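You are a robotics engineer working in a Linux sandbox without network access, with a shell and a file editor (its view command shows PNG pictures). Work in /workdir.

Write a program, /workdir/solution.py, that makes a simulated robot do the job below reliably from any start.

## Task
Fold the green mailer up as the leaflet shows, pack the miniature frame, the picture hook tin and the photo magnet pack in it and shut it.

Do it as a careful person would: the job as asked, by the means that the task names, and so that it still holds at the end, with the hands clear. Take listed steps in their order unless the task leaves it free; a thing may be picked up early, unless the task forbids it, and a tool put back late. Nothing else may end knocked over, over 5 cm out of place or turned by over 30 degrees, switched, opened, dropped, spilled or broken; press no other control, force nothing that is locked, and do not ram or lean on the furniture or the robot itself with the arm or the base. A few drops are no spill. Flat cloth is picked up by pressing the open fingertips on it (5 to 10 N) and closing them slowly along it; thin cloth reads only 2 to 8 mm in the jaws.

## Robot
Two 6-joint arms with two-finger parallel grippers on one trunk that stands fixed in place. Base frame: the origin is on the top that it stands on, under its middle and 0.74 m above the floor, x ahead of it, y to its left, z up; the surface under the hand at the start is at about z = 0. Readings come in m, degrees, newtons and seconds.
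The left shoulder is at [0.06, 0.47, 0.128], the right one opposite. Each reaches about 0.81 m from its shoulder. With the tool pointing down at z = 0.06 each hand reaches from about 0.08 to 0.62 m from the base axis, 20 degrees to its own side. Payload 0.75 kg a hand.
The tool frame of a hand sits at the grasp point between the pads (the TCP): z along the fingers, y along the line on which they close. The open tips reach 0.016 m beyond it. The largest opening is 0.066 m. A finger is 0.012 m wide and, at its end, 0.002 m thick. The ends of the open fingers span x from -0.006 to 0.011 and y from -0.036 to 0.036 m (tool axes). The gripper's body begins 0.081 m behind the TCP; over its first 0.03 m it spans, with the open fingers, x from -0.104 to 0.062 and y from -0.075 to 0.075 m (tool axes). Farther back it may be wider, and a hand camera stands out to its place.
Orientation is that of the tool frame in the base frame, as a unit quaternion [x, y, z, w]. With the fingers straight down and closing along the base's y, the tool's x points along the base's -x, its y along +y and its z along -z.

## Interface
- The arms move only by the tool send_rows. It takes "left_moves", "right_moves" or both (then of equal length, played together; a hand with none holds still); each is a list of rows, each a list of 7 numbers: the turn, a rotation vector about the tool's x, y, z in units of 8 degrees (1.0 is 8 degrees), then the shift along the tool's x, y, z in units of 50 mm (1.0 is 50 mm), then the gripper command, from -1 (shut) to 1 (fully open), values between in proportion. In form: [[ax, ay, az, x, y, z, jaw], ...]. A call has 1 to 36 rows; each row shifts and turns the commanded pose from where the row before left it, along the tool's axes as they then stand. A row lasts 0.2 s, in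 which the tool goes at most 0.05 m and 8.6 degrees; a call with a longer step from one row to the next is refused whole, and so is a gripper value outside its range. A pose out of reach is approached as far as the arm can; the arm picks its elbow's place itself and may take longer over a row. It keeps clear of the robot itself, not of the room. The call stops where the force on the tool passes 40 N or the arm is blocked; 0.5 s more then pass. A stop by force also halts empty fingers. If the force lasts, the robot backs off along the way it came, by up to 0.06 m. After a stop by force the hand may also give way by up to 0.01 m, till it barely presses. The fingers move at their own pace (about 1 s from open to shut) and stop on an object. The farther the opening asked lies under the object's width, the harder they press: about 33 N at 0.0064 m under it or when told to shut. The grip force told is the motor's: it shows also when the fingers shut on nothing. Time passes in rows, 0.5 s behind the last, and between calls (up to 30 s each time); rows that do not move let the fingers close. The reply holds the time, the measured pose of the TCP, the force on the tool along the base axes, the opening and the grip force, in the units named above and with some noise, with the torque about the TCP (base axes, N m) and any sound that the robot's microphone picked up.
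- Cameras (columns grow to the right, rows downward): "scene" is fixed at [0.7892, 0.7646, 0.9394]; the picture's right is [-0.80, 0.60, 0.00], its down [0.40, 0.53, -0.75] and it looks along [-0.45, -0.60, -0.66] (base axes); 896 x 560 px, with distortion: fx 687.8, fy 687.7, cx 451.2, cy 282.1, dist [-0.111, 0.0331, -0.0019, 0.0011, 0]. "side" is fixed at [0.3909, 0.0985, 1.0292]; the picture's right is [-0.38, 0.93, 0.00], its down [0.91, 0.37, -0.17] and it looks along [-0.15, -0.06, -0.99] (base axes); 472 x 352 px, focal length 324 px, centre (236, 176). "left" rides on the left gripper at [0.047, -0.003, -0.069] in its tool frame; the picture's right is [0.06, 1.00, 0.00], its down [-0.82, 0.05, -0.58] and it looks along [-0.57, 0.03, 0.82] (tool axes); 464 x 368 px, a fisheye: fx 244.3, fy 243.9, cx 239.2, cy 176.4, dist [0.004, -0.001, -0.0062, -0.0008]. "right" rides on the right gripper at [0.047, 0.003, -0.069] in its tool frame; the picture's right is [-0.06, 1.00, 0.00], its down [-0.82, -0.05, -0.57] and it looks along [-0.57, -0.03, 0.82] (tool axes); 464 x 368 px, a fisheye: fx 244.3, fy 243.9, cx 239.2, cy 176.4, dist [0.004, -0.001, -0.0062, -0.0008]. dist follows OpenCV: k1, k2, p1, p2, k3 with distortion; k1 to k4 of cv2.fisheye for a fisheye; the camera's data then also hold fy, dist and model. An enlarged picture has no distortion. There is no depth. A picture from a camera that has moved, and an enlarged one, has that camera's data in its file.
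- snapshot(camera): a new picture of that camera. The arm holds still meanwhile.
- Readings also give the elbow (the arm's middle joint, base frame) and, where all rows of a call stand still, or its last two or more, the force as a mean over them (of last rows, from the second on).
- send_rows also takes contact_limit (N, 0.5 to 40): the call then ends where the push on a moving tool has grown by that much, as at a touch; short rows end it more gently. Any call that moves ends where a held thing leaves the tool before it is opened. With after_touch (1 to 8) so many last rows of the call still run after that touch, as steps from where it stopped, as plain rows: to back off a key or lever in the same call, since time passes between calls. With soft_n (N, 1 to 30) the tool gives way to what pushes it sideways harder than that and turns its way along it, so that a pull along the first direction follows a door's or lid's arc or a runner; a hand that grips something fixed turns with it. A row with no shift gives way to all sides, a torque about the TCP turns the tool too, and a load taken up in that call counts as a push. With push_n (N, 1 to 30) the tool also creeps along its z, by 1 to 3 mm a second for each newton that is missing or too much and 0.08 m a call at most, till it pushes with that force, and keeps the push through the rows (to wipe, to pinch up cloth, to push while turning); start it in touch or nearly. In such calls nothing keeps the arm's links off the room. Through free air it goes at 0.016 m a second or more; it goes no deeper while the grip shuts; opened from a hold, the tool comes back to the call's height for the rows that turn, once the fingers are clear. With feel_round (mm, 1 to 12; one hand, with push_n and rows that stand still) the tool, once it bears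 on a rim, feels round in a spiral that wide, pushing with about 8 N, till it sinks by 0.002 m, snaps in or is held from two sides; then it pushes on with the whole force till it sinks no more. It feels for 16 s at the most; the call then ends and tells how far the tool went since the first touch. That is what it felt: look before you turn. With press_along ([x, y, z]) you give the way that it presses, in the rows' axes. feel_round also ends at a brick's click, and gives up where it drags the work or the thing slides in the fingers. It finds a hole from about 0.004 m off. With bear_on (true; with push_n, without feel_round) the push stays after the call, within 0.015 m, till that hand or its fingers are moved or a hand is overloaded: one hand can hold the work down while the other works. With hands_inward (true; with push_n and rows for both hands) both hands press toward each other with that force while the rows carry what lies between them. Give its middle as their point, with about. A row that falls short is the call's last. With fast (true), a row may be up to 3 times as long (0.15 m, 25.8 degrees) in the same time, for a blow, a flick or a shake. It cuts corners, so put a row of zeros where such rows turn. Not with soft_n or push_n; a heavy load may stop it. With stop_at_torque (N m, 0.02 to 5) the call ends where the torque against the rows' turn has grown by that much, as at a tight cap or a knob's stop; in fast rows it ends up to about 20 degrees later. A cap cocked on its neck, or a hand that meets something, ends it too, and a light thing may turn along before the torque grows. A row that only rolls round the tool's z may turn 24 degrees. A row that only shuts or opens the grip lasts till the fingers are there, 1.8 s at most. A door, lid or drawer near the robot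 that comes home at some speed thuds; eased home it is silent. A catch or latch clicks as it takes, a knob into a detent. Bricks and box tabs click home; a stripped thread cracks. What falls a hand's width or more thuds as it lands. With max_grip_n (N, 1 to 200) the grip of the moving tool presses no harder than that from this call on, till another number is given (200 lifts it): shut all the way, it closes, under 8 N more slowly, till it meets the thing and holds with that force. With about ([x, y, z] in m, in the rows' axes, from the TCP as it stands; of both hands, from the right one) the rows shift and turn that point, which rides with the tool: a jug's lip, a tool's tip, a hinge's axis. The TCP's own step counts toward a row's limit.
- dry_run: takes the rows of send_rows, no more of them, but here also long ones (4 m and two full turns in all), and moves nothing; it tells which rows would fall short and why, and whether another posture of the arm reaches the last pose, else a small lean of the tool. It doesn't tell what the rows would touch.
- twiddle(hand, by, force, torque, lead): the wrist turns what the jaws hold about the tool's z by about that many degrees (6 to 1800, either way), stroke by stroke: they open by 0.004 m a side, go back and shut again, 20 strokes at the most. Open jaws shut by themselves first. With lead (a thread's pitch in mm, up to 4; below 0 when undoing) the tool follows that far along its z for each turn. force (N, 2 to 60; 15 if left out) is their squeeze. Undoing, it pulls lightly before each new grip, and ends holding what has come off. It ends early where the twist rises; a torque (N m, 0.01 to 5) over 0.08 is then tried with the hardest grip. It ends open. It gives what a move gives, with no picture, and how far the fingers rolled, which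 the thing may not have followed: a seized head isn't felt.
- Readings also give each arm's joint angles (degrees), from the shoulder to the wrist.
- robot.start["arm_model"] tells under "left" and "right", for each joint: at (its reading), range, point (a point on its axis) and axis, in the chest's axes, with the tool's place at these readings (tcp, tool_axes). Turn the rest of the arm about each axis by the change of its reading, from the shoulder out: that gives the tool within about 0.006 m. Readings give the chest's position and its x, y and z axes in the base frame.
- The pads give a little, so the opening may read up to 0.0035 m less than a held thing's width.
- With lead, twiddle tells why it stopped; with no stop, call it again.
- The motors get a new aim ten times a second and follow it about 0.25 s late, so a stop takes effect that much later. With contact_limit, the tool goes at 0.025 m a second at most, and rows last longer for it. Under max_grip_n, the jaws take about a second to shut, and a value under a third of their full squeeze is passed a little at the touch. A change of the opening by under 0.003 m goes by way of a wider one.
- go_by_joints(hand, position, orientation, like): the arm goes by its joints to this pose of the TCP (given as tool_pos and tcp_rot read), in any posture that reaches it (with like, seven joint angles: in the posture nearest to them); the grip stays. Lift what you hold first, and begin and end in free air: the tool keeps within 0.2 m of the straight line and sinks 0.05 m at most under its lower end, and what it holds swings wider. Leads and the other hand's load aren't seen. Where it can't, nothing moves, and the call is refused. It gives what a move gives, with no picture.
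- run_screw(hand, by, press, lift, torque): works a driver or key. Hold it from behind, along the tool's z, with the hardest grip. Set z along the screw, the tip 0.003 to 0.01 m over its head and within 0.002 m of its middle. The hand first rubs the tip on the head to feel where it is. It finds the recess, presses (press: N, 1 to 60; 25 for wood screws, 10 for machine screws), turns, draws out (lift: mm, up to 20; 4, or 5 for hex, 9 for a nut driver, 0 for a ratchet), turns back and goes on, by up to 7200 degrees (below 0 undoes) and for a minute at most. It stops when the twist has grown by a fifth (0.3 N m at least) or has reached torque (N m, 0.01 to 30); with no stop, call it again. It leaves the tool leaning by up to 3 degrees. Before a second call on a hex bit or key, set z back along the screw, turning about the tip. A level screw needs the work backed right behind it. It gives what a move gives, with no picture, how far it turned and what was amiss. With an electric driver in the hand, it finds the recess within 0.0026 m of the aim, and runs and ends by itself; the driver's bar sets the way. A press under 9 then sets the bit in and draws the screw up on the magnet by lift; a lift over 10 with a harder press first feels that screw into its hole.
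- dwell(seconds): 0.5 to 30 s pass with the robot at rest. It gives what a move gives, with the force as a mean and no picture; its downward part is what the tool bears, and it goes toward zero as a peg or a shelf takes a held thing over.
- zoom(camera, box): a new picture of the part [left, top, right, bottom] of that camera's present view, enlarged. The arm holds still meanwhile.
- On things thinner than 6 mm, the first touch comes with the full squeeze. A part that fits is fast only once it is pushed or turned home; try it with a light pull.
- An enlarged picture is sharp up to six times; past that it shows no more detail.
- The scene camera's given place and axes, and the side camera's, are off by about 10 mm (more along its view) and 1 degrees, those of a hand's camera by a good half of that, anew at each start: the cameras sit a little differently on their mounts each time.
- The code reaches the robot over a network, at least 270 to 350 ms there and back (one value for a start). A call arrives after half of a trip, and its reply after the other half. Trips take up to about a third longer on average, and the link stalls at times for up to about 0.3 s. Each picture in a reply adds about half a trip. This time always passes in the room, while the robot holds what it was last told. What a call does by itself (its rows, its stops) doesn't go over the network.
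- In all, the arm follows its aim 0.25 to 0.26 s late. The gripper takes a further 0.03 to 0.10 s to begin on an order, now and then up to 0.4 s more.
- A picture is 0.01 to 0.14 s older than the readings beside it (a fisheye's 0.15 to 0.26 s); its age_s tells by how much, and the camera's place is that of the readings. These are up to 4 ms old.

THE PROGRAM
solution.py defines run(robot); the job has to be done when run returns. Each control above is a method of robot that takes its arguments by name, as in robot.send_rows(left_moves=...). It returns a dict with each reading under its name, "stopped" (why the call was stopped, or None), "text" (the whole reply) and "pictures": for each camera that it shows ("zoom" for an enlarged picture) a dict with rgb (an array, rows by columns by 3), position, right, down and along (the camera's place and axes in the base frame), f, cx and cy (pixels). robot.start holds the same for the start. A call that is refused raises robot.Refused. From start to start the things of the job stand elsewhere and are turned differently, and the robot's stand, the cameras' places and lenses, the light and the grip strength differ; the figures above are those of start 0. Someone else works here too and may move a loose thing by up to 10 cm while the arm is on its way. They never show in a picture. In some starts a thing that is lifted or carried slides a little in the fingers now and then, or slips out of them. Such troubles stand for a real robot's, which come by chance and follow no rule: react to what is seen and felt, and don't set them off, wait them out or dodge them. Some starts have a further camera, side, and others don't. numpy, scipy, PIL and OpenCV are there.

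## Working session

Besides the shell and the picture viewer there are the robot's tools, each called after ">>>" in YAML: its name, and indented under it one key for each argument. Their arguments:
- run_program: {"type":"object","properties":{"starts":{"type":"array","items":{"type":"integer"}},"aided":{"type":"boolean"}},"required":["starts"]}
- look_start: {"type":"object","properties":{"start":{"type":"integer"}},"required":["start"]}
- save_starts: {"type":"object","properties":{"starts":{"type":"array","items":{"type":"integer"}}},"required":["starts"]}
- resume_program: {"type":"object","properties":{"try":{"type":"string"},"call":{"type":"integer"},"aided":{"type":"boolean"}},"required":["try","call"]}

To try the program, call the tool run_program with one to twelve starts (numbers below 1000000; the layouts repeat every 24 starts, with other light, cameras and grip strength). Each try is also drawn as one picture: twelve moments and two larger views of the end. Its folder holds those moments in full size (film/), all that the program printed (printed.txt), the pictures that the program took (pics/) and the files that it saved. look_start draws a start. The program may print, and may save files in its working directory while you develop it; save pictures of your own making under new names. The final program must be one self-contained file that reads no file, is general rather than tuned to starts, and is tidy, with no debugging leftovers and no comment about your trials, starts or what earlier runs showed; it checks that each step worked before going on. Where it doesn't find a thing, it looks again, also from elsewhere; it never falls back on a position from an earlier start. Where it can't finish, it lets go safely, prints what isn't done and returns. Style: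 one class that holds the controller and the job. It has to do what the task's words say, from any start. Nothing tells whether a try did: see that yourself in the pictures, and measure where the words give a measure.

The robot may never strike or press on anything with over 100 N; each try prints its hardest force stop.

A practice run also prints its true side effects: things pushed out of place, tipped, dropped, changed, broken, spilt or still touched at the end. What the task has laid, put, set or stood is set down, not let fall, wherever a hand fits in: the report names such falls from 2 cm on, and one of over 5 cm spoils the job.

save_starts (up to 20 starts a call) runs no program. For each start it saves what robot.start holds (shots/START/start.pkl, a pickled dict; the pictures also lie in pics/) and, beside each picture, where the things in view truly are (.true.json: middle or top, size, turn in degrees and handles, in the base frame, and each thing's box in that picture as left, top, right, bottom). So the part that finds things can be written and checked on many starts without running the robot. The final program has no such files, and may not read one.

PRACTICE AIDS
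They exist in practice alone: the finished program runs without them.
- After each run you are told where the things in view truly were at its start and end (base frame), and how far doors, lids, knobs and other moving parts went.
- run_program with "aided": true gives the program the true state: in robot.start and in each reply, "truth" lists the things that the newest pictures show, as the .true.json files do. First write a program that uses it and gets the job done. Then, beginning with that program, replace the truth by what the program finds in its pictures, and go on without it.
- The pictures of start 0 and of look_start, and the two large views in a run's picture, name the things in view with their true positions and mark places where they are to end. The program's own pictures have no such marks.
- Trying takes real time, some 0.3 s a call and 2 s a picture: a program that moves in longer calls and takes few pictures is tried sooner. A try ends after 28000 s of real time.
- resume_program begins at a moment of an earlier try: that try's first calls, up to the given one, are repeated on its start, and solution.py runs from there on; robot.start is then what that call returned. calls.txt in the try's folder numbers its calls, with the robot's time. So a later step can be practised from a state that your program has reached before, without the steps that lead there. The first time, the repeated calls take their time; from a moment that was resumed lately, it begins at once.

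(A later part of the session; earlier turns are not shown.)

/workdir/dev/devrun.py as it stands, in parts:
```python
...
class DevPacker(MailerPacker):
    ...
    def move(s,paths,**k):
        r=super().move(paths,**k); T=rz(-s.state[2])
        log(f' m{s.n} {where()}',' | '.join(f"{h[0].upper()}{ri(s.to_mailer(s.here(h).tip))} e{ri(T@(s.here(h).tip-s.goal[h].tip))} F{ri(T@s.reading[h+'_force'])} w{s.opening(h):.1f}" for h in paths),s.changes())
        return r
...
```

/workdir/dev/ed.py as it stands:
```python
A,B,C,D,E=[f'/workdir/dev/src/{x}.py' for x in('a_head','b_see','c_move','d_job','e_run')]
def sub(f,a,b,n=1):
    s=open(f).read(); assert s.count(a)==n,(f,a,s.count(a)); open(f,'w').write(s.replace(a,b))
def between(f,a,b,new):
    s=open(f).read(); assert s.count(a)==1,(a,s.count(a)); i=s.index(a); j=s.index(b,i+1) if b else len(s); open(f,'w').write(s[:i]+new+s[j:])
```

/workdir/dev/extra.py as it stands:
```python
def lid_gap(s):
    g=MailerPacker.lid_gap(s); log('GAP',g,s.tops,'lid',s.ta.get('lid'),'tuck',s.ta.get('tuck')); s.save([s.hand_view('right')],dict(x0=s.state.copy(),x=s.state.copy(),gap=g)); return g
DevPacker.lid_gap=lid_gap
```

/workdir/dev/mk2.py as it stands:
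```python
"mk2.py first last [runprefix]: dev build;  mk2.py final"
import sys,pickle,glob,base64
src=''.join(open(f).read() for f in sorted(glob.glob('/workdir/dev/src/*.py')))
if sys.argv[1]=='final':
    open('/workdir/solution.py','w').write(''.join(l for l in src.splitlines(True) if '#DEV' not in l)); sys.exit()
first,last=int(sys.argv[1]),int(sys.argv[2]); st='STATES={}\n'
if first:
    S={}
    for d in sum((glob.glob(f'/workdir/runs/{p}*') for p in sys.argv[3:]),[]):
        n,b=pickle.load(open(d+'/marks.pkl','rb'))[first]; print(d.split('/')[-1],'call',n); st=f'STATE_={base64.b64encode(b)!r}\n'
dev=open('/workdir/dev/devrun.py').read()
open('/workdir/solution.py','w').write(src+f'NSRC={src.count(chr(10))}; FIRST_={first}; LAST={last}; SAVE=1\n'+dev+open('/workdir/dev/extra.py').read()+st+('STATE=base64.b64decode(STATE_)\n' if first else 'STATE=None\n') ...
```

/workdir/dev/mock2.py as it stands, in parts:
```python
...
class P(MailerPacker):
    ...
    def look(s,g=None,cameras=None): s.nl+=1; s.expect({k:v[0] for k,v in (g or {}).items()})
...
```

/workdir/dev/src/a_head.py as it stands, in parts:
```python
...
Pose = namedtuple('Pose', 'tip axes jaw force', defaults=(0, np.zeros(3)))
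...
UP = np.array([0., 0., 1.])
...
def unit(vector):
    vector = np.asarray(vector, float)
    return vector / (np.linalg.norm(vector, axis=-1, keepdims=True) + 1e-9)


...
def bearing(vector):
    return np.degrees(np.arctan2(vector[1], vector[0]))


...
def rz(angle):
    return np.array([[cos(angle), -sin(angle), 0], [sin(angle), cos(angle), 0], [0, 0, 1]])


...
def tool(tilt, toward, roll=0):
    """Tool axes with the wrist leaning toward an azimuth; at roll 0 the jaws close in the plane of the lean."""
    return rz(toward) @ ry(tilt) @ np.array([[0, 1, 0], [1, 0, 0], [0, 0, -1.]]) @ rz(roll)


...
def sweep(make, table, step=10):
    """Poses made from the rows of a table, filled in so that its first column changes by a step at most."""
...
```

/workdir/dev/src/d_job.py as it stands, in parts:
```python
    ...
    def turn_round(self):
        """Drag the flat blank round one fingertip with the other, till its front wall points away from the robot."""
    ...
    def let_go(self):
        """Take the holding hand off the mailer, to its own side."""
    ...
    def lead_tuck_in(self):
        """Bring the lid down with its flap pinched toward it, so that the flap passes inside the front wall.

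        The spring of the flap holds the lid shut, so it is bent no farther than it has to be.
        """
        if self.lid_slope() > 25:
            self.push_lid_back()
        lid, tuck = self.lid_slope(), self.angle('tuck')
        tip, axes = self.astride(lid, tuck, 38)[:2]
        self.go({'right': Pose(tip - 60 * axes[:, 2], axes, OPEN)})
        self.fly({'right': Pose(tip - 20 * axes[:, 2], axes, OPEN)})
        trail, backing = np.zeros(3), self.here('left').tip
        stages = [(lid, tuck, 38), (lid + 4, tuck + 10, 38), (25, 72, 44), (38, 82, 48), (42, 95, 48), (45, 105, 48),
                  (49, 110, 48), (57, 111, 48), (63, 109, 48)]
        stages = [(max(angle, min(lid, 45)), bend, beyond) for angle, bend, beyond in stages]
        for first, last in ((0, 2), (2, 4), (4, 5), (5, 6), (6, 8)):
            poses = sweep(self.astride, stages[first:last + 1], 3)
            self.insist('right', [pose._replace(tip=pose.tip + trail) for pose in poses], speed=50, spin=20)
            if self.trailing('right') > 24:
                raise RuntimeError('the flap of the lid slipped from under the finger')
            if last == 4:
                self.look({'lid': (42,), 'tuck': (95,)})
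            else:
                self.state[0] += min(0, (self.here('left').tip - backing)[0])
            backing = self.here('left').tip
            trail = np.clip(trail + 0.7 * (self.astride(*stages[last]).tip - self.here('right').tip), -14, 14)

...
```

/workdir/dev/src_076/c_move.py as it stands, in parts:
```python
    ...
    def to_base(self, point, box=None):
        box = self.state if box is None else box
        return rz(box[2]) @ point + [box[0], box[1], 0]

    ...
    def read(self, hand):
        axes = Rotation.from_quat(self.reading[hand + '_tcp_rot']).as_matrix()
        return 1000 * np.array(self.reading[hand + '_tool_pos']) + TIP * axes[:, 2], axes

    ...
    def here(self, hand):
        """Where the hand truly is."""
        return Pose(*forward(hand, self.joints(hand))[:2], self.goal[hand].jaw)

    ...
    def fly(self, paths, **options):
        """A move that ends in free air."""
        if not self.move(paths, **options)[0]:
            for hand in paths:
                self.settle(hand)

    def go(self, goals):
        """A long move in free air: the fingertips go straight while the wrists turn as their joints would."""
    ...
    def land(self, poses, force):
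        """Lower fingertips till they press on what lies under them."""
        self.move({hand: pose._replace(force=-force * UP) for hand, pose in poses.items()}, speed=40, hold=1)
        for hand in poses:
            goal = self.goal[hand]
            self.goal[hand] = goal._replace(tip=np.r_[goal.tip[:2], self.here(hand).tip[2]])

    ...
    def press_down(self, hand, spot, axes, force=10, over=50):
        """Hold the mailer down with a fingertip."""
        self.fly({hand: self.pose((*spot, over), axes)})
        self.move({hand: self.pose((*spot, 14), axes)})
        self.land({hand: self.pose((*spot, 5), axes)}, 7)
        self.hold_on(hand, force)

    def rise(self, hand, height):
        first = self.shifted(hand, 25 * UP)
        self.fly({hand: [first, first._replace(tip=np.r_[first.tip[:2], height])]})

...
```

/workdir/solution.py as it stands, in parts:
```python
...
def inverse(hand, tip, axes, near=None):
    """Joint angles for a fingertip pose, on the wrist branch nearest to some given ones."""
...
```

```bash
cd /workdir; grep -h "GAP\|DONE" runs/076_start*/log.txt | cut -c1-120; sed -n '/^== 13/,$p' runs/076_start6/log.txt | grep -v "clear_hands\|park" | sed -n 14,60p | cut -c1-140
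```

```text
GAP 0.5 [np.float64(75.0), np.float64(74.5)] lid 91.3 tuck 88.2
DONE {'F': 83, 'o+': 90, 'fe+': 90, 't+': 84, 'B': 91, 'be+': 90, 'i+': 96, 'fe-': 90, 'o-': 90, 'be-': 90, 'lid': 91, '
GAP 0.5 [np.float64(75.5), np.float64(75.0)] lid 91.3 tuck 88.3
DONE {'o+': 90, 'F': 89, 'fe+': 90, 'B': 91, 't+': 84, 'be+': 90, 'i+': 95, 'fe-': 90, 'o-': 90, 'be-': 90, 'lid': 91, '
GAP 0.0 [np.float64(77.0), np.float64(77.0)] lid 91.3 tuck 88.3
DONE {'fe+': 90, 'F': 88, 'o+': 90, 'fe-': 90, 't+': 84, 'i+': 96, 'o-': 90, 'be+': 90, 'B': 91, 't-': 83, 'i-': 96, 'be
GAP 0.0 [np.float64(75.0), np.float64(75.0)] lid 91.3 tuck 88.2
DONE {'o+': 90, 't+': 85, 'be+': 90, 'i+': 95, 'fe+': 90, 'B': 91, 'F': 86, 'w+': 92, 'lid': 91, 'o-': 90, 'be-': 90, 'i
GAP 0.5 [np.float64(75.0), np.float64(75.5)] lid 91.3 tuck 88.3
DONE {'fe-': 90, 'i-': 97, 'i+': 95, 't-': 83, 't+': 84, 'o-': 90, 'be+': 90, 'o+': 90, 'w+': 91, 'F': 88, 'be-': 90, 'f
GAP 1.0 [np.float64(75.0), np.float64(74.0)] lid 91.3 tuck 88.3
DONE {'i+': 97, 't+': 82, 'i-': 97, 'fe-': 90, 't-': 83, 'o+': 90, 'fe+': 90, 'o-': 90, 'be+': 90, 'be-': 90, 'F': 89, '
GAP 0.5 [np.float64(73.5), np.float64(74.0)] lid 91.3 tuck 88.2
DONE {'i-': 96, 't-': 83, 'fe-': 90, 'o-': 90, 'i+': 96, 'be-': 90, 't+': 83, 'be+': 90, 'w+': 91, 'o+': 90, 'B': 91, 'f
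GAP 0.5 [np.float64(75.5), np.float64(75.0)] lid 91.3 tuck 88.2
DONE {'fe-': 90, 'i-': 99, 't-': 80, 'i+': 97, 'o-': 90, 't+': 82, 'o+': 90, 'F': 83, 'be+': 90, 'w+': 91, 'be-': 90, 'f
GAP 0.5 [np.float64(75.0), np.float64(74.5)] lid 91.3 tuck 88.3
DONE {'fe-': 90, 'i-': 97, 't-': 82, 'o-': 90, 'i+': 97, 't+': 82, 'be-': 90, 'F': 88, 'fe+': 90, 'o+': 90, 'be+': 90, '
 m684 lead_tuck_in:1706 R[20,-15,109] e[9,-2,9] F[-5,-8,3] w56.0 lid=55 tuck=103 box[284,21,1]
 m685 lead_tuck_in:1706 R[23,-12,104] e[8,1,24] F[-8,-11,14] w59.8 F=91 tuck=106
TROUBLE RuntimeError('the flap of the lid slipped from under the finger') ['shut:1745', 'lead_tuck_in:1708']
L697 attempt:1797 slr 263/18/103 err [-0.8 -1.4 -0.1] slack [0.3, 0.3]  
 m699 shut:1735 L[-97,160,102] e[3,10,-8] F[-1,-4,1] w0.0 
L702 shut:1736 slr 301/19/120 err [-0.6 -0.9 -0.3] slack [1.7, 0.1]  
 m703 shut:1737 L[-72,-7,60] e[0,-2,2] F[-1,6,2] w0.0 
 m704 shut:1738 L[-59,-11,59] e[-1,-1,1] F[-2,7,2] w0.0 
L707 shut:1739 slr 268/34/136 err [-0.7 -1.  -0.1] slack [2.7, 0.1] lid:30(31) tuck:61(61?) 
 m708 push_lid_back:1684 R[91,-16,198] e[1,-1,-5] F[-9,-10,-4] w0.0 
 m709 push_lid_back:1685 R[57,-18,191] e[1,-3,0] F[-8,-9,-5] w0.0 lid=8 tuck=59 box[287,14,-2]
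 m710 push_lid_back:1686 R[58,-18,255] e[2,-3,2] F[-8,-10,-6] w0.0 
L713 push_lid_back:1687 slr 389/43/213 err [ 0.2 -0.8  0. ] slack [2.1, 1.3] lid:10(8) tuck:61(59) 
 m714 lead_tuck_in:1698 R[-49,-35,240] e[-4,0,-4] F[3,11,4] w65.6 
 m715 lead_tuck_in:1699 R[-37,-23,206] e[2,-1,-1] F[0,1,4] w65.6 
 m716 lead_tuck_in:1706 R[1,-14,166] e[-1,1,4] F[-4,-7,0] w65.6 lid=28 tuck=69
 m717 lead_tuck_in:1706 R[22,-16,121] e[4,0,4] F[-3,-7,1] w64.3 lid=46 tuck=94
L720 lead_tuck_in:1710 slr 260/32/110 err [-0.3 -1.9  0.1] slack [2.5, 0.2] lid:45(46) tuck:92(94) 
 m721 lead_tuck_in:1706 R[20,-16,116] e[7,0,6] F[-5,-9,0] w58.9 lid=48 tuck=105 box[286,14,-2]
 m722 lead_tuck_in:1706 R[20,-16,109] e[8,-1,7] F[-4,-8,0] w59.2 lid=51 tuck=110 box[285,14,-2]
 m723 lead_tuck_in:1706 R[22,-14,90] e[6,1,8] F[-7,-9,2] w56.3 lid=64 tuck=116 box[285,15,-2]
  STOP shut:1748 stopped in row 4 (right hand): the held thing left the tool; the commanded pose is now the measured one
 m724 shut:1748 R[28,-13,95] e[0,0,0] F[-7,-7,-1] w53.1 lid=68 tuck=106 box[286,15,-2]
 m725 shut:1748 R[31,-13,86] e[0,2,2] F[1,0,10] w53.1 lid=76 tuck=102
 m726 shut:1749 R[37,-13,77] e[-4,2,5] F[-2,-3,21] w65.9 F=83 lid=91 tuck=88 box[286,16,-2]
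 m728 shut:1751 R[39,-15,84] e[0,0,-6] F[0,1,-5] w65.9 box[287,16,-2]
 m729 shut:1752 R[38,-165,170] e[0,0,-4] F[6,7,1] w65.9 | L[-89,137,124] e[0,0,-5] F[2,-6,-2] w0.0 
 m732 shut:1755 R[1,-202,132] e[1,-2,2] F[5,5,0] w65.9 
L735 shut:1756 slr 349/16/93 err [-0.8 -0.7  0.2] slack [0.5, 1.6] lid:91(91) tuck:83(88) 
 m736 shut:1757 R[3,-191,27] e[3,-1,1] F[1,0,4] w65.9 
GAP 0.5 [np.float64(75.5), np.float64(75.0)] lid 91.3 tuck 88.2
 m740 shut:1760 R[-3,-209,128] e[-3,1,-2] F[1,1,-5] w65.9 
MARK 14 741 t 1210 cpu 83 real 02:01
DONE {'fe-': 90, 'i-': 99, 't-': 80, 'i+': 97, 'o-': 90, 't+': 82, 'o+': 90, 'F': 83, 'be+': 90, 'w+': 91, 'be-': 90, 'fe+': 90, 'B': 91, 'l
```

```bash
cd /workdir && python3 - <<'E'
exec(open('/workdir/dev/ed.py').read())
sub(D,"""(42, 95, 48), (45, 105, 48),
                  (49, 110, 48), (57, 111, 48), (63, 109, 48)]""","""(42, 95, 48), (44, 106, 48),
                  (47, 112, 48), (56, 113, 48), (63, 108, 48)]""")
sub(D,"(max(angle, min(lid, 45)), bend, beyond)","(max(angle, min(lid, 44)), bend, beyond)")
E
python3 dev/mk2.py 1 1 076_start21
```

```text
076_start21 call 67
```

>>> resume_program:
  try: "076_start21"
  call: 67
  aided: true

```text
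start 21: the program ran to its end; ended at 418 s after 177 calls; force stops 1, the hardest at 40 N; side effects: none; picture: runs/077_start21/film.png
truly, at the start (base frame, m): green mailer middle [0.137, 0.065, 0.002], turned -99.0 degrees; miniature frame middle [0.32, -0.49, 0.013], turned 18.0 degrees; green mailer inside top [0.141, 0.065, 0.003], turned -99.0 degrees; picture hook tin middle [0.294, -0.409, 0.013], turned 18.0 degrees; photo magnet pack middle [0.267, -0.329, 0.013], turned 18.0 degrees; gift tray middle [0.294, -0.409, 0.006], turned 18.0 degrees; green mailer left inner wall middle [0.169, 0.269, 0.002], turned to 0.0 degrees (shut 90.0, open 0.0); green mailer right inner wall middle [0.105, -0.138, 0.002], turned to 0.0 degrees (shut 90.0, open 0.0); green mailer left lid wing middle [0.333, 0.144, 0.002], turned to 0.0 degrees (shut 90.0, open 0.0); green mailer left wall top middle [0.163, 0.231, 0.002], turned to 0.0 degrees (shut 90.0, open 0.0); green mailer left back ear middle [0.244, 0.165, 0.002], turned to 0.0 degrees (shut 90.0, open 0.0); green mailer right lid wing middle [0.3, -0.07, 0.002], turned to 0.0 degrees (shut 90.0, open 0.0); green mailer right wall top middle [0.111, -0.1, 0.002], turned to 0.0 degrees (shut 90.0, open 0.0); green mailer right back ear middle [0.208, -0.062, 0.002], turned to 0.0 degrees (shut 90.0, open 0.0); green mailer left outer wall middle [0.157, 0.193, 0.002], turned to -0.0 degrees (shut 90.0, open 0.0)
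truly, at the end (base frame, m): green mailer middle [0.263, 0.133, 0.002], turned 88.0 degrees; miniature frame middle [0.32, -0.49, 0.013], turned 18.0 degrees; green mailer inside top [0.259, 0.133, 0.003], turned 88.0 degrees; picture hook tin middle [0.294, -0.409, 0.013], turned 18.0 degrees; photo magnet pack middle [0.267, -0.329, 0.013], turned 18.0 degrees; green mailer front wall middle [0.345, 0.131, 0.026], turned to 43.4 degrees (shut 90.0, open 0.0); green mailer right front ear middle [0.347, 0.246, 0.025], turned to 0.1 degrees (shut 90.0, open 0.0); green mailer back wall middle [0.171, 0.135, 0.002], turned to 0.0 degrees (shut 90.0, open 0.0); green mailer left outer wall middle [0.259, 0.004, 0.002], turned to -0.0 degrees (shut 90.0, open 0.0); green mailer left front ear middle [0.341, 0.015, 0.025], turned to 0.1 degrees (shut 90.0, open 0.0); green mailer left back ear middle [0.169, 0.02, 0.002], turned to 0.3 degrees (shut 90.0, open 0.0); green mailer right outer wall middle [0.267, 0.262, 0.002], turned to -0.0 degrees (shut 90.0, open 0.0); green mailer left wall top middle [0.258, -0.035, 0.002], turned to 0.2 degrees (shut 90.0, open 0.0); green mailer right back ear middle [0.176, 0.251, 0.002], turned to 0.3 degrees (shut 90.0, open 0.0); green mailer right wall top middle [0.268, 0.301, 0.002], turned to 0.2 degrees (shut 90.0, open 0.0); green mailer lid middle [0.08, 0.138, 0.002], turned to -0.0 degrees (shut 90.0, open 0.0)
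truly, parts that move: green mailer left inner wall turns from 90 (shut) to 0 (open) degrees: 0 at the start, 0 to 0.1 on the way, 0.1 at the end; green mailer right inner wall turns from 90 (shut) to 0 (open) degrees: 0 at the start, 0 to 0.1 on the way, 0 at the end; green mailer left lid wing turns from 90 (shut) to 0 (open) degrees: 0 at the start, 0 to 1 on the way, 0.9 at the end; green mailer left wall top turns from 90 (shut) to 0 (open) degrees: 0 at the start, -0.1 to 1 on the way, 0.2 at the end; green mailer left back ear turns from 90 (shut) to 0 (open) degrees: 0 at the start, 0 to 0.5 on the way, 0.3 at the end; green mailer right lid wing turns from 90 (shut) to 0 (open) degrees: 0 at the start, -0.1 to 0.4 on the way, 0.4 at the end; green mailer right wall top turns from 90 (shut) to 0 (open) degrees: 0 at the start, 0 to 0.5 on the way, 0.2 at the end; green mailer right back ear turns from 90 (shut) to 0 (open) degrees: 0 at the start, 0 to 0.4 on the way, 0.3 at the end
```

```bash
cd /workdir; cut -c1-170 $(ls -d runs/077*)/log.txt | head -90
```

```text
== 1 creasing the front wall
 m68 turn_round:1022 R[-46,6,104] e[-6,6,-6] F[2,6,-1] w0.0 
 m69 press_down:942 R[-42,0,51] e[-2,0,1] F[-1,-2,4] w0.0 
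 m70 press_down:943 R[-41,1,15] e[-1,1,1] F[0,-2,3] w0.0 
 m71 press_down:944 R[-39,3,5] e[1,3,0] F[2,5,17] w0.0 
 m72 turn_round:1030 L[-206,-6,101] e[-1,-6,-9] F[4,-12,-4] w0.0 
 m73 turn_round:1031 L[-208,1,17] e[-3,1,1] F[-1,2,3] w0.0 
 m74 turn_round:1032 L[-204,-2,6] e[1,-2,0] F[1,-2,15] w0.0 
 m75 turn_round:1034 L[-8,-164,3] e[-14,-5,-3] F[-8,-8,4] w0.0 box[135,-74,-152]
 m76 rise:949 L[-7,-165,108] e[1,-1,-2] F[0,-1,-5] w0.0 
L78 turn_round:1039 sl 241/5/136 err [ 0.5 -0.4  0.3] slack [0.7]  
 m79 turn_round:1030 L[-205,1,113] e[0,1,3] F[1,-10,-3] w0.0 
 m80 turn_round:1031 L[-206,1,17] e[-1,1,1] F[1,2,3] w0.0 
 m81 turn_round:1032 L[-205,-3,6] e[0,-3,0] F[0,-3,17] w0.0 
  STOP turn_round:1034 stopped in row 19 (left hand): the force on the tool passed its limit at 40 N (the readings are from after the
 m82 turn_round:1034 L[-68,-163,3] e[0,0,0] F[3,4,1] w0.0 box[138,-86,-133]
 m83 rise:949 L[-70,-165,108] e[-2,-2,-2] F[-1,-1,-6] w0.0 
L85 turn_round:1039 sl 231/6/134 err [2.5 0.5 0. ] slack [0.8]  
 m86 turn_round:1030 L[-203,0,111] e[2,0,1] F[-3,-8,-2] w0.0 
 m87 turn_round:1031 L[-205,1,18] e[0,1,2] F[0,1,3] w0.0 
 m88 turn_round:1032 L[-206,-2,6] e[-1,-2,0] F[-2,-6,17] w0.0 
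 m89 turn_round:1034 L[-118,-142,6] e[-16,11,0] F[-15,-1,16] w0.0 box[145,-96,-116]
 m90 rise:949 L[-118,-143,107] e[0,-2,-3] F[1,-1,-5] w0.0 box[145,-96,-115]
L92 turn_round:1039 sl 205/6/131 err [ 2.1  1.5 -0.1] slack [0.7]  
 m93 turn_round:1030 L[-206,2,112] e[-1,2,2] F[-6,-5,-2] w0.0 
 m94 turn_round:1031 L[-206,1,17] e[-1,1,1] F[1,1,3] w0.0 
 m95 turn_round:1032 L[-207,-2,5] e[-2,-2,-1] F[-2,-3,15] w0.0 
 m96 turn_round:1034 L[-158,-110,6] e[-12,16,0] F[-16,5,18] w0.0 box[150,-100,-104]
 m97 rise:949 L[-159,-111,107] e[-1,-1,-3] F[0,1,-4] w0.0 
L99 turn_round:1039 sl 238/7/147 err [2.1 2.3 0.1] slack [0.4]  
 m100 turn_round:1030 L[-204,-2,111] e[1,-2,1] F[-6,-3,-1] w0.0 
 m101 turn_round:1031 L[-205,3,19] e[0,3,3] F[1,1,4] w0.0 
 m102 turn_round:1032 L[-209,0,5] e[-4,0,-1] F[-3,-2,18] w0.0 
 m103 turn_round:1034 L[-176,-85,6] e[-8,19,0] F[-15,6,16] w0.0 box[154,-104,-94]
 m104 rise:949 L[-175,-86,107] e[1,-2,-3] F[0,0,-5] w0.0 box[154,-103,-94]
L106 turn_round:1039 sl 241/8/142 err [ 2.8  2.4 -0. ] slack [0.8]  
 m107 turn_round:1030 L[-205,0,111] e[0,0,1] F[9,2,0] w0.0 
 m108 turn_round:1031 L[-205,1,17] e[0,1,1] F[1,1,3] w0.0 
 m109 turn_round:1032 L[-208,0,5] e[-3,0,-1] F[-3,0,19] w0.0 
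 m110 turn_round:1034 L[-190,-59,6] e[-6,21,1] F[-13,9,16] w0.0 box[157,-106,-88]
 m111 rise:949 L[-191,-61,107] e[-1,-2,-3] F[1,0,-5] w0.0 box[158,-105,-88]
L113 turn_round:1039 sl 232/8/137 err [1.8 2.7 0.3] slack [0.9]  
TROUBLE RuntimeError('the blank did not turn round') ['<lambda>:1846', 'fold_in:1811', 'crease_front:1156', 'turn_round:1040']
 m115 clear_hands:1821 L[-199,-43,109] e[0,0,1] F[0,0,-5] w14.1 
 m116 clear_hands:1821 R[-43,15,8] e[-3,1,2] F[-1,1,3] w13.2 box[157,-108,-88]
 m117 clear_hands:1827 L[-211,-61,183] e[0,-2,-1] F[0,1,-5] w14.1 
 m118 clear_hands:1827 L[-232,-60,191] e[0,-2,1] F[6,-1,1] w14.1 
 m119 park:959 L[-545,126,222] e[2,-1,2] F[0,-4,-4] w66.0 
 m120 clear_hands:1827 R[-13,1,75] e[2,-3,-6] F[-1,1,-5] w14.1 box[156,-110,-88]
 m121 clear_hands:1827 R[227,-7,189] e[-2,-1,-1] F[-1,0,-4] w14.1 
 m122 park:959 R[351,91,223] e[-1,0,3] F[0,-4,-5] w65.6 
L125 attempt:1836 slr 238/18/77 err [ 0.2 -0.3 -0.4] slack [0.7, 0.2]  
 m126 turn_round:1022 R[-33,1,102] e[7,1,-8] F[6,-2,-1] w0.0 
 m127 press_down:942 R[-40,2,51] e[0,2,1] F[-1,0,4] w0.0 
 m128 press_down:943 R[-40,1,14] e[0,1,0] F[-2,-1,4] w0.0 
 m129 press_down:944 R[-38,0,5] e[2,0,0] F[3,-1,20] w0.0 box[156,-109,-88]
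 m130 turn_round:1030 L[-211,2,102] e[-6,2,-8] F[-7,-1,0] w0.0 
 m131 turn_round:1031 L[-205,2,18] e[0,2,2] F[2,0,4] w0.0 
 m132 turn_round:1032 L[-208,-1,6] e[-3,-1,0] F[-5,-1,17] w0.0 
 m133 turn_round:1034 L[-195,-49,6] e[-3,17,0] F[-8,8,10] w0.0 box[157,-109,-84]
 m134 rise:949 L[-196,-48,109] e[-1,0,-1] F[0,0,-4] w0.0 box[157,-108,-84]
L136 turn_round:1039 sl 237/6/144 err [2.3 2.6 0.5] slack [1.0]  
 m137 turn_round:1030 L[-204,-1,110] e[1,-1,0] F[8,0,0] w0.0 
 m138 turn_round:1031 L[-205,2,16] e[0,2,0] F[2,0,3] w0.0 
 m139 turn_round:1032 L[-208,0,5] e[-3,0,-1] F[-3,-1,18] w0.0 
 m140 turn_round:1034 L[-198,-33,6] e[-2,19,0] F[-10,12,14] w0.0 box[158,-109,-82]
 m141 rise:949 L[-199,-33,108] e[-1,0,-2] F[0,0,-4] w0.0 
L143 turn_round:1039 sl 249/9/156 err [1.5 3.3 0.6] slack [0.9]  
 m144 turn_round:1030 L[-203,-2,111] e[2,-2,1] F[9,0,0] w0.0 
 m145 turn_round:1031 L[-206,2,18] e[-1,2,2] F[2,-1,3] w0.0 
 m146 turn_round:1032 L[-209,1,5] e[-4,1,-1] F[-6,0,15] w0.0 
 m147 turn_round:1034 L[-199,-28,6] e[-1,18,0] F[-10,12,15] w0.0 box[158,-109,-80]
 m148 rise:949 L[-200,-29,109] e[-1,0,-1] F[0,1,-4] w0.0 
L150 turn_round:1039 sl 259/8/150 err [2.5 3.6 0.5] slack [0.4]  
 m151 turn_round:1030 L[2,156,113] e[2,-4,3] F[-16,-4,-4] w0.0 
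 m152 turn_round:1031 L[1,162,18] e[1,2,2] F[2,0,2] w0.0 box[158,-108,-80]
 m153 turn_round:1032 L[-2,161,6] e[-2,1,0] F[0,-1,16] w0.0 
 m154 turn_round:1034 L[-194,76,4] e[-4,8,-3] F[9,7,1] w0.0 box[166,-97,-59]
 m155 rise:949 L[-195,75,107] e[-1,-1,-3] F[1,0,-5] w0.0 box[167,-96,-59]
L157 turn_round:1039 sl 278/8/141 err [-0.8  2.4  0.6] slack [0.8]  
 m158 turn_round:1030 L[-1,160,112] e[-1,0,2] F[-10,1,-2] w0.0 
 m159 turn_round:1031 L[2,161,18] e[2,1,2] F[0,0,4] w0.0 
 m160 turn_round:1032 L[-2,161,6] e[-2,1,0] F[2,0,16] w0.0 
 m161 turn_round:1034 L[-157,122,3] e[-1,5,-3] F[10,2,2] w0.0 box[169,-94,-54]
 m162 rise:949 L[-159,121,107] e[-2,-1,-3] F[1,-1,-5] w0.0 
L164 turn_round:1039 sl 303/7/123 err [-0.6  2.6  0.4] slack [0.5]  
 m165 turn_round:1030 L[0,159,112] e[0,-1,2] F[-9,2,-3] w0.0 
 m166 turn_round:1031 L[2,162,17] e[2,2,1] F[2,-1,2] w0.0 
 m167 turn_round:1032 L[-2,164,6] e[-2,4,0] F[-3,0,17] w0.0 
 m168 turn_round:1034 L[-148,129,3] e[-3,2,-3] F[8,-1,0] w0.0 box[171,-91,-49]
```

```bash
cd /workdir && for s in 10 11 16 ; do echo "-- $s"; grep "slide:10\(29\|42\)" runs/076_start$s/log.txt | cut -c1-150; done; sed -n '90,200p' runs/077_start21/log.txt | cut -c1-150 | grep -v "rise\|:1030\|:1031 L\[" | head -50
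```

```text
-- 10
 m74 slide:1029 L[8,85,5] e[-2,3,-1] F[-3,0,15] w0.0 | R[2,-112,6] e[2,-2,0] F[1,-1,18] w0.0 
 m78 slide:1042 L[68,12,7] e[9,15,1] F[-9,10,12] w0.0 | R[177,-151,6] e[-2,1,1] F[-7,-6,8] w0.0 box[302,-124,-3]
 m82 slide:1042 L[5,64,7] e[20,11,2] F[-1,14,12] w0.0 | R[54,-125,6] e[-1,1,1] F[-11,-4,11] w0.0 box[307,-134,3]
 m179 slide:1029 L[-16,138,5] e[-1,3,-1] F[0,3,16] w0.0 | R[-16,-140,6] e[-1,-5,0] F[-3,-5,23] w0.0 
 m183 slide:1042 L[-37,154,6] e[7,6,1] F[7,-7,4] w0.0 | R[-31,-129,6] e[6,-7,0] F[9,-1,10] w0.0 box[285,-119,-1]
 m187 slide:1042 L[-27,145,6] e[10,7,1] F[7,-6,7] w0.0 | R[-23,-138,6] e[5,-7,0] F[10,0,11] w0.0 box[277,-117,0]
-- 11
 m73 slide:1029 L[13,85,4] e[3,3,-2] F[1,9,11] w0.0 | R[-3,-113,5] e[-3,-3,-1] F[-1,0,11] w0.0 
 m77 slide:1042 L[76,49,5] e[-9,4,1] F[-3,7,6] w0.0 | R[-18,-124,4] e[-4,-5,0] F[7,0,2] w0.0 box[268,-141,10]
 m81 slide:1042 L[63,82,5] e[-8,1,1] F[-8,10,12] w0.0 | R[-4,-100,5] e[1,-4,0] F[-4,-8,10] w0.0 box[283,-135,4]
 m208 slide:1029 L[-15,140,5] e[0,5,-1] F[-5,11,15] w0.0 | R[-18,-139,4] e[-3,-4,-2] F[-6,-3,20] w0.0 
  STOP slide:1042 stopped in row 2 (right hand): the force on the tool passed its limit at 40 N (the readings are from after the
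 m212 slide:1042 L[-20,152,8] e[0,0,0] F[-4,6,2] w0.0 | R[-9,-127,7] e[0,0,0] F[1,0,2] w0.2 box[277,-122,0]
-- 16
 m74 slide:1029 L[9,86,5] e[-1,4,-1] F[-4,3,14] w0.0 | R[1,-113,5] e[1,-3,-1] F[0,-4,19] w0.0 
 m78 slide:1042 L[51,53,5] e[7,7,0] F[-9,10,11] w0.0 | R[141,-117,5] e[-3,2,0] F[-8,-4,9] w0.0 box[298,-121,-2]
 m82 slide:1042 L[16,64,5] e[11,5,0] F[-3,11,10] w0.0 | R[66,-121,5] e[-2,1,0] F[-10,-4,9] w0.0 box[308,-130,3]
 m178 slide:1029 L[-15,138,5] e[0,3,-1] F[-1,5,18] w0.0 | R[-18,-139,5] e[-3,-4,-1] F[-4,-2,20] w0.0 box[306,-126,3]
 m182 slide:1042 L[-28,154,6] e[4,5,0] F[7,-7,4] w0.0 | R[-39,-129,5] e[9,-9,0] F[10,-2,11] w0.0 box[291,-118,2]
 m186 slide:1042 L[-25,150,6] e[6,5,0] F[6,-5,6] w0.0 | R[-32,-134,5] e[12,-10,0] F[11,-4,11] w0.0 box[283,-115,1]
 m168 turn_round:1034 L[-148,129,3] e[-3,2,-3] F[8,-1,0] w0.0 box[171,-91,-49]
L171 turn_round:1039 sl 314/15/134 err [-1.3  2.7  0.4] slack [0.4]  
TROUBLE RuntimeError('the blank did not turn round') ['<lambda>:1846', 'fold_in:1811', 'crease_front:1156', 'turn_round:1040']
 m173 clear_hands:1821 L[-134,137,111] e[0,0,2] F[2,-1,-2] w14.1 
 m174 clear_hands:1821 R[-29,4,8] e[-2,4,3] F[1,-2,10] w13.6 box[170,-93,-49]
 m175 clear_hands:1827 L[-157,131,186] e[-2,-2,0] F[0,2,-4] w14.1 
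 m176 clear_hands:1827 L[-174,149,189] e[0,-2,-1] F[6,-4,2] w14.1 
 m177 park:959 L[-338,427,220] e[3,0,0] F[-2,-3,-5] w66.0 
 m178 clear_hands:1827 R[-15,-23,79] e[-1,2,-2] F[-1,1,-6] w14.1 box[170,-94,-49]
 m179 clear_hands:1827 R[152,-173,188] e[-2,0,-2] F[-1,1,-4] w14.1 
 m180 park:959 R[334,-168,223] e[0,0,3] F[-2,-3,-5] w66.0 
L183 attempt:1836 slr 243/8/64 err [0.5 1.  0.1] slack [0.6, 0.2]  
 m184 turn_round:1022 R[-34,0,102] e[6,0,-8] F[4,-5,-1] w0.0 
 m185 press_down:942 R[-38,1,52] e[2,1,2] F[-1,1,3] w0.0 
 m186 press_down:943 R[-39,1,15] e[1,1,1] F[0,1,3] w0.0 
 m187 press_down:944 R[-37,-2,5] e[3,-2,0] F[3,-2,20] w0.0 
 m190 turn_round:1032 L[-4,162,6] e[-3,2,0] F[-2,1,14] w0.0 
 m191 turn_round:1034 L[-140,137,2] e[-5,2,-3] F[7,-3,-2] w0.0 box[170,-89,-45]
L194 turn_round:1039 sl 312/14/120 err [-1.1  1.9  0.1] slack [0.6]  
 m195 let_go:1467 R[-36,-1,5] e[-1,-1,0] F[2,-2,7] w0.0 box[170,-88,-45]
 m196 let_go:1468 R[-38,-2,88] e[-3,-2,0] F[0,0,-5] w0.0 box[170,-89,-45]
 m197 let_go:1470 R[31,-219,146] e[1,1,-4] F[-5,3,2] w0.0 
L200 slide:1044 slr 519/37/175 err [-0.6  2.6  0.2] slack [0.5, 1.3]  
 m201 slide:1054 L[10,80,120] e[0,-2,0] F[-9,4,-2] w0.0 | R[-1,-111,122] e[-1,-1,2] F[4,-5,-2] w0.0 
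L204 slide:1055 slr 455/21/171 err [-1.   1.2  0.2] slack [0.9, 1.3]  
 m205 slide:1056 L[12,83,17] e[2,1,1] F[2,-1,3] w0.0 | R[3,-109,19] e[3,1,3] F[0,1,3] w0.0 
 m206 slide:1057 L[8,84,6] e[-2,2,0] F[-1,1,15] w0.0 | R[3,-111,4] e[3,-1,-2] F[4,-4,24] w0.0 
L209 slide:1059 slr 298/21/131 err [-0.8  1.7  0.1] slack [1.0, 1.0]  
 m210 slide:1070 L[45,96,7] e[2,9,0] F[-13,5,12] w0.0 | R[196,-23,5] e[-5,-1,1] F[-3,-9,9] w0.0 box[249,-129,-10]
L213 slide:1059 slr 264/22/173 err [-1.2  0.  -0. ] slack [0.9, 0.7]  
 m214 slide:1070 L[7,75,7] e[10,7,0] F[-2,9,10] w0.0 | R[112,-83,6] e[-3,1,1] F[-10,-9,11] w0.0 box[265,-135,2]
L217 slide:1059 slr 251/27/214 err [-1.7 -0.9  0.3] slack [1.2, 1.3]  box[266,-135,2]
 m218 slide:1072 L[9,80,127] e[2,1,0] F[0,0,-4] w0.0 | R[73,-93,127] e[-1,5,1] F[1,0,-6] w0.0 box[265,-135,3]
L221 slide:1074 slr 497/18/323 err [-0.9 -1.2 -0.3] slack [1.3, 2.2]  
 m222 crease_front:1160 L[-18,21,108] e[-3,1,-2] F[0,1,2] w0.0 | R[135,-46,111] e[0,-1,1] F[-9,-6,-3] w66.0 
 m223 press_down:942 L[-15,14,29] e[0,-1,-1] F[2,-3,2] w0.0 
 m224 press_down:943 L[-15,16,16] e[0,1,2] F[1,-2,4] w0.0 
 m225 press_down:944 L[-15,17,7] e[0,2,2] F[0,0,14] w0.0 
 m226 lift_flap:1117 R[106,-43,52] e[-1,2,1] F[2,1,3] w66.0 
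L228 lift_flap:1119 sr 242/13/139 err [-0.9 -1.5 -0.3] slack [1.3]  
 m229 push_in:1101 R[101,-48,14] e[2,-3,-1] F[2,0,4] w66.0 
 m230 push_in:1102 R[101,-48,8] e[2,-3,2] F[-5,-4,17] w64.9 
 m231 push_in:1104 R[97,-46,8] e[2,-1,0] F[11,-1,8] w66.0 box[266,-135,3]
 m232 lift_flap:1129 R[94,-50,9] e[-1,-5,-14] F[2,1,-4] w66.0 box[264,-135,2]
 m233 push_in:1101 R[103,-47,20] e[2,-2,-1] F[1,0,3] w66.0 
 m234 push_in:1102 R[103,-47,15] e[3,-2,1] F[2,0,16] w64.5 
 m235 push_in:1104 R[100,-45,15] e[3,0,1] F[15,2,7] w66.0 
 m236 lift_flap:1131 R[56,-44,70] e[1,1,0] F[14,7,0] w66.0 F=61 box[264,-135,1]
L238 lift_flap:1134 sr 286/18/158 err [-1.6 -1.3  0.4] slack [1.1] F:61(62) 
 m239 crease_front:1164 R[101,-46,65] e[2,-1,-2] F[2,1,-4] w50.2 F=44
```

```bash
cd /workdir && cat > /tmp/e2.py <<'E'
exec(open('/workdir/dev/ed.py').read())
between(D,"    def turn_round(self):","    def slide",'''    def turn_round(self):
        """Push the flat blank round one fingertip, by its edges, till its front wall points away from the robot."""
        middle, beside_edges = np.array([-40, 0, 0]), ((-255, 94, 0), (-70, -195, 0), (70, 195, 0))
        holding, pushing = tool(20, -110, 180), tool(28, 125)
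        for _ in range(6):
            yaw, pivot = self.state[2], self.to_base(middle)
            if -40 < yaw < 95:
                self.let_go()
                return
            if not self.holder:
                self.go({'right': Pose(pivot + 110 * UP, holding)})
                self.press_down('right', middle[:2], rz(-yaw) @ holding, 5)
            lever = min((self.to_base(spot) - pivot for spot in beside_edges), key=lambda way: (bearing(way) + 5) % 360)

            def at(turn, z, push=0):
                force = push * (2 * unit(np.cross(UP, lever)) - 4 * UP)
                return Pose(pivot + rz(turn) @ lever + z * UP, pushing, 0, rz(turn) @ force)

            self.go({'left': at(0, 110)})
            self.fly({'left': at(0, 14)})
            self.land({'left': at(0, 2)}, 4)
            table, stroke = self.goal['left'].tip[2], min(125 - bearing(lever), -yaw % 360)
            self.move({'left': sweep(at, [(0, table, 1), (stroke, table, 1)])}, speed=70, steady=True)
            self.goal['left'] = self.here('left')
            yaw += bearing(self.goal['left'].tip - pivot) - bearing(lever) - 4
            self.rise('left', 110)
            self.state[:3] = *(pivot - rz(yaw) @ middle)[:2], yaw
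            self.look()
        raise RuntimeError('the blank did not turn round')

''')
E
python3 /tmp/e2.py && python3 dev/mock2.py 21 && cp dev/extra.py /tmp/extra_keep.py && cat >> dev/extra.py <<'E'
def cf(s):
    s.turn_round(); raise KeyError('turned')
DevPacker.crease_front=cf
DevPacker.attempt=lambda s,step,tries=1: step()
E
python3 dev/mk2.py 1 1 076_start21; cp /tmp/extra_keep.py dev/extra.py
```

```text
21 FAIL RuntimeError('the left arm cannot reach a pose') ['<lambda>:1846', 'fold_in:1811', 'crease_front:1156', 'turn_round:1034', 'move:841', 'check_reach:797']
survey:988 r leaflet 2 21:29 21:32
076_start21 call 67
```

```bash
cd /workdir && sed -n 1034p solution.py; python3 - <<'E'
import glob
exec(''.join(open(f).read() for f in sorted(glob.glob('/workdir/dev/src/*.py'))))
for tl in [(28,125),(28,125,180),(25,105),(25,95)]:
  print(tl)
  for b,r in((-5,235),(10,235),(45,235),(90,200),(90,235),(110,235),(125,200),(125,235)):
    p=np.array([176,-59,0])+rz(b)@[r,0,3]; R=tool(*tl); w=p-215*R[:,2]-[60,470,128]
    print('  ',b,r,inverse('left',p,R).round(),np.hypot(*w[:2]).round())
E
```

```text
            self.move({'left': sweep(at, [(0, table, 1), (stroke, table, 1)])}, speed=70, steady=True)
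(28, 125)
   -5 235 [58. 48. 59. -2. 45. 94.] 551.0
   10 235 [54. 38. 79.  0. 35. 89.] 498.0
   45 235 [ 51.  16. 117.   5.  19.  82.] 359.0
   90 200 [ 77.   1. 140. -39.  16. 148.] 253.0
   90 235 [ 75.  -4. 147. -41.  14. 147.] 219.0
   110 235 [ 96.  -3. 146. -50.  23. 175.] 227.0
   125 200 [101.   6. 133. -46.  28. 175.] 288.0
   125 235 [ 107.    3.  138.  -48.   30. -178.] 265.0
(28, 125, 180)
   -5 235 [ 58.  48.  59.  -2.  45. -86.] 551.0
   10 235 [ 54.  38.  79.   0.  35. -91.] 498.0
   45 235 [ 51.  16. 117.   5.  19. -98.] 359.0
   90 200 [ 77.   1. 140. -39.  16. -32.] 253.0
   90 235 [ 75.  -4. 147. -41.  14. -33.] 219.0
   110 235 [ 96.  -3. 146. -50.  23.  -5.] 227.0
   125 200 [101.   6. 133. -46.  28.  -5.] 288.0
   125 235 [107.   3. 138. -48.  30.   2.] 265.0
(25, 105)
   -5 235 [55. 52. 51. 10. 54. 65.] 566.0
   10 235 [51. 40. 73. 14. 44. 58.] 515.0
   45 235 [ 47.  18. 113.  24.  29.  42.] 378.0
   90 200 [ 69.   1. 139.   9.  16.  75.] 258.0
   90 235 [ 66.  -4. 145.  15.  15.  67.] 226.0
   110 235 [ 87.  -5. 146. -20.  15. 120.] 221.0
   125 200 [ 95.   4. 135. -25.  19. 132.] 278.0
   125 235 [100.  -0. 140. -32.  20. 143.] 252.0
(25, 95)
   -5 235 [53. 54. 47. 15. 58. 53.] 572.0
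   10 235 [50. 42. 70. 19. 49. 44.] 523.0
   45 235 [ 45.  20. 110.  29.  34.  28.] 386.0
   90 200 [ 66.   1. 138.  26.  18.  47.] 262.0
   90 235 [ 62.  -3. 144.  32.  18.  39.] 230.0
   110 235 [ 83.  -5. 147.   4.  14.  84.] 219.0
   125 200 [ 91.   3. 136. -10.  16. 105.] 275.0
   125 235 [ 96.  -1. 141. -18.  16. 117.] 247.0
```

```bash
cd /workdir && cat > /tmp/e3.py <<'E'
exec(open('/workdir/dev/ed.py').read())
sub(D,"holding, pushing = tool(20, -110, 180), tool(28, 125)","holding = tool(20, -110, 180)")
sub(D,"""                return Pose(pivot + rz(turn) @ lever + z * UP, pushing, 0, rz(turn) @ force)
""","""                tilt = np.interp(bearing(lever) + turn, [0, 50], [30, 10])
                return Pose(pivot + rz(turn) @ lever + z * UP, tool(tilt, 115), 0, rz(turn) @ force)
""")
E
python3 /tmp/e3.py && python3 dev/mock2.py 21 | grep -v fold_ && cat >> dev/extra.py <<'E'
def cf(s):
    s.turn_round(); raise KeyError('turned')
DevPacker.crease_front=cf
DevPacker.attempt=lambda s,step,tries=1: step()
E
python3 dev/mock2.py 21 | grep turn_round; python3 dev/mk2.py 1 1 076_start21; cp /tmp/extra_keep.py dev/extra.py
```

```text
21 ok 392 calls 68 looks 849 s
survey:988 r leaflet 2 21:29 21:32
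fold_in:1812 crease_front:1157 turn_round:1032 r leaflet 1 21:22
fold_in:1812 crease_front:1157 turn_round:1033 land:931 r leaflet 1 21:17
fold_in:1812 crease_front:1157 turn_round:1035 r leaflet 1 21:10
fold_in:1812 crease_front:1157 turn_round:1019 let_go:1471 l rmin 1 21:127
076_start21 call 67
```

```bash
cd /workdir && cat > /tmp/e3.py <<'E'
exec(open('/workdir/dev/ed.py').read())
sub(D,"tool(tilt, 115), 0, rz(turn)","tool(tilt, 115, -90), 0, rz(turn)")
sub(D,"""            if -40 < yaw < 95:
                self.let_go()
                return
""","""            if -40 < yaw < 95:
                if self.holder:
                    self.rise('right', 110)
                return
""")
E
python3 /tmp/e3.py && python3 dev/mock2.py 21 | grep  "ok\|FAIL\|crease_front" && cat >> dev/extra.py <<'E'
def cf(s):
    s.turn_round(); raise KeyError('turned')
DevPacker.crease_front=cf
DevPacker.attempt=lambda s,step,tries=1: step()
E
python3 dev/mk2.py 1 1 076_start21; cp /tmp/extra_keep.py dev/extra.py
```

```text
21 FAIL RuntimeError('the left arm cannot reach a pose') ['<lambda>:1848', 'fold_in:1813', 'crease_front:1158', 'turn_round:1036', 'move:841', 'check_reach:797']
fold_in:1813 crease_front:1158 turn_round:1032 r limit6 1 21:2
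fold_in:1813 crease_front:1158 turn_round:1033 r limit6 1 21:3
fold_in:1813 crease_front:1158 turn_round:1034 land:931 r limit6 1 21:3
fold_in:1813 crease_front:1158 turn_round:1036 r limit6 1 21:3
076_start21 call 67
```

```bash
cd /workdir && sed -i 's/tool(tilt, 115, -90), 0/tool(tilt, 115, 90), 0/' dev/src/d_job.py && python3 dev/mock2.py 21 | grep  "ok\|FAIL\|crease_front" && cat >> dev/extra.py <<'E'
def cf(s):
    s.turn_round(); raise KeyError('turned')
DevPacker.crease_front=cf
DevPacker.attempt=lambda s,step,tries=1: step()
E
python3 dev/mk2.py 1 1 076_start21; cp /tmp/extra_keep.py dev/extra.py
```

```text
21 ok 390 calls 68 looks 845 s
fold_in:1813 crease_front:1158 turn_round:1036 r leaflet 1 21:33
076_start21 call 67
```

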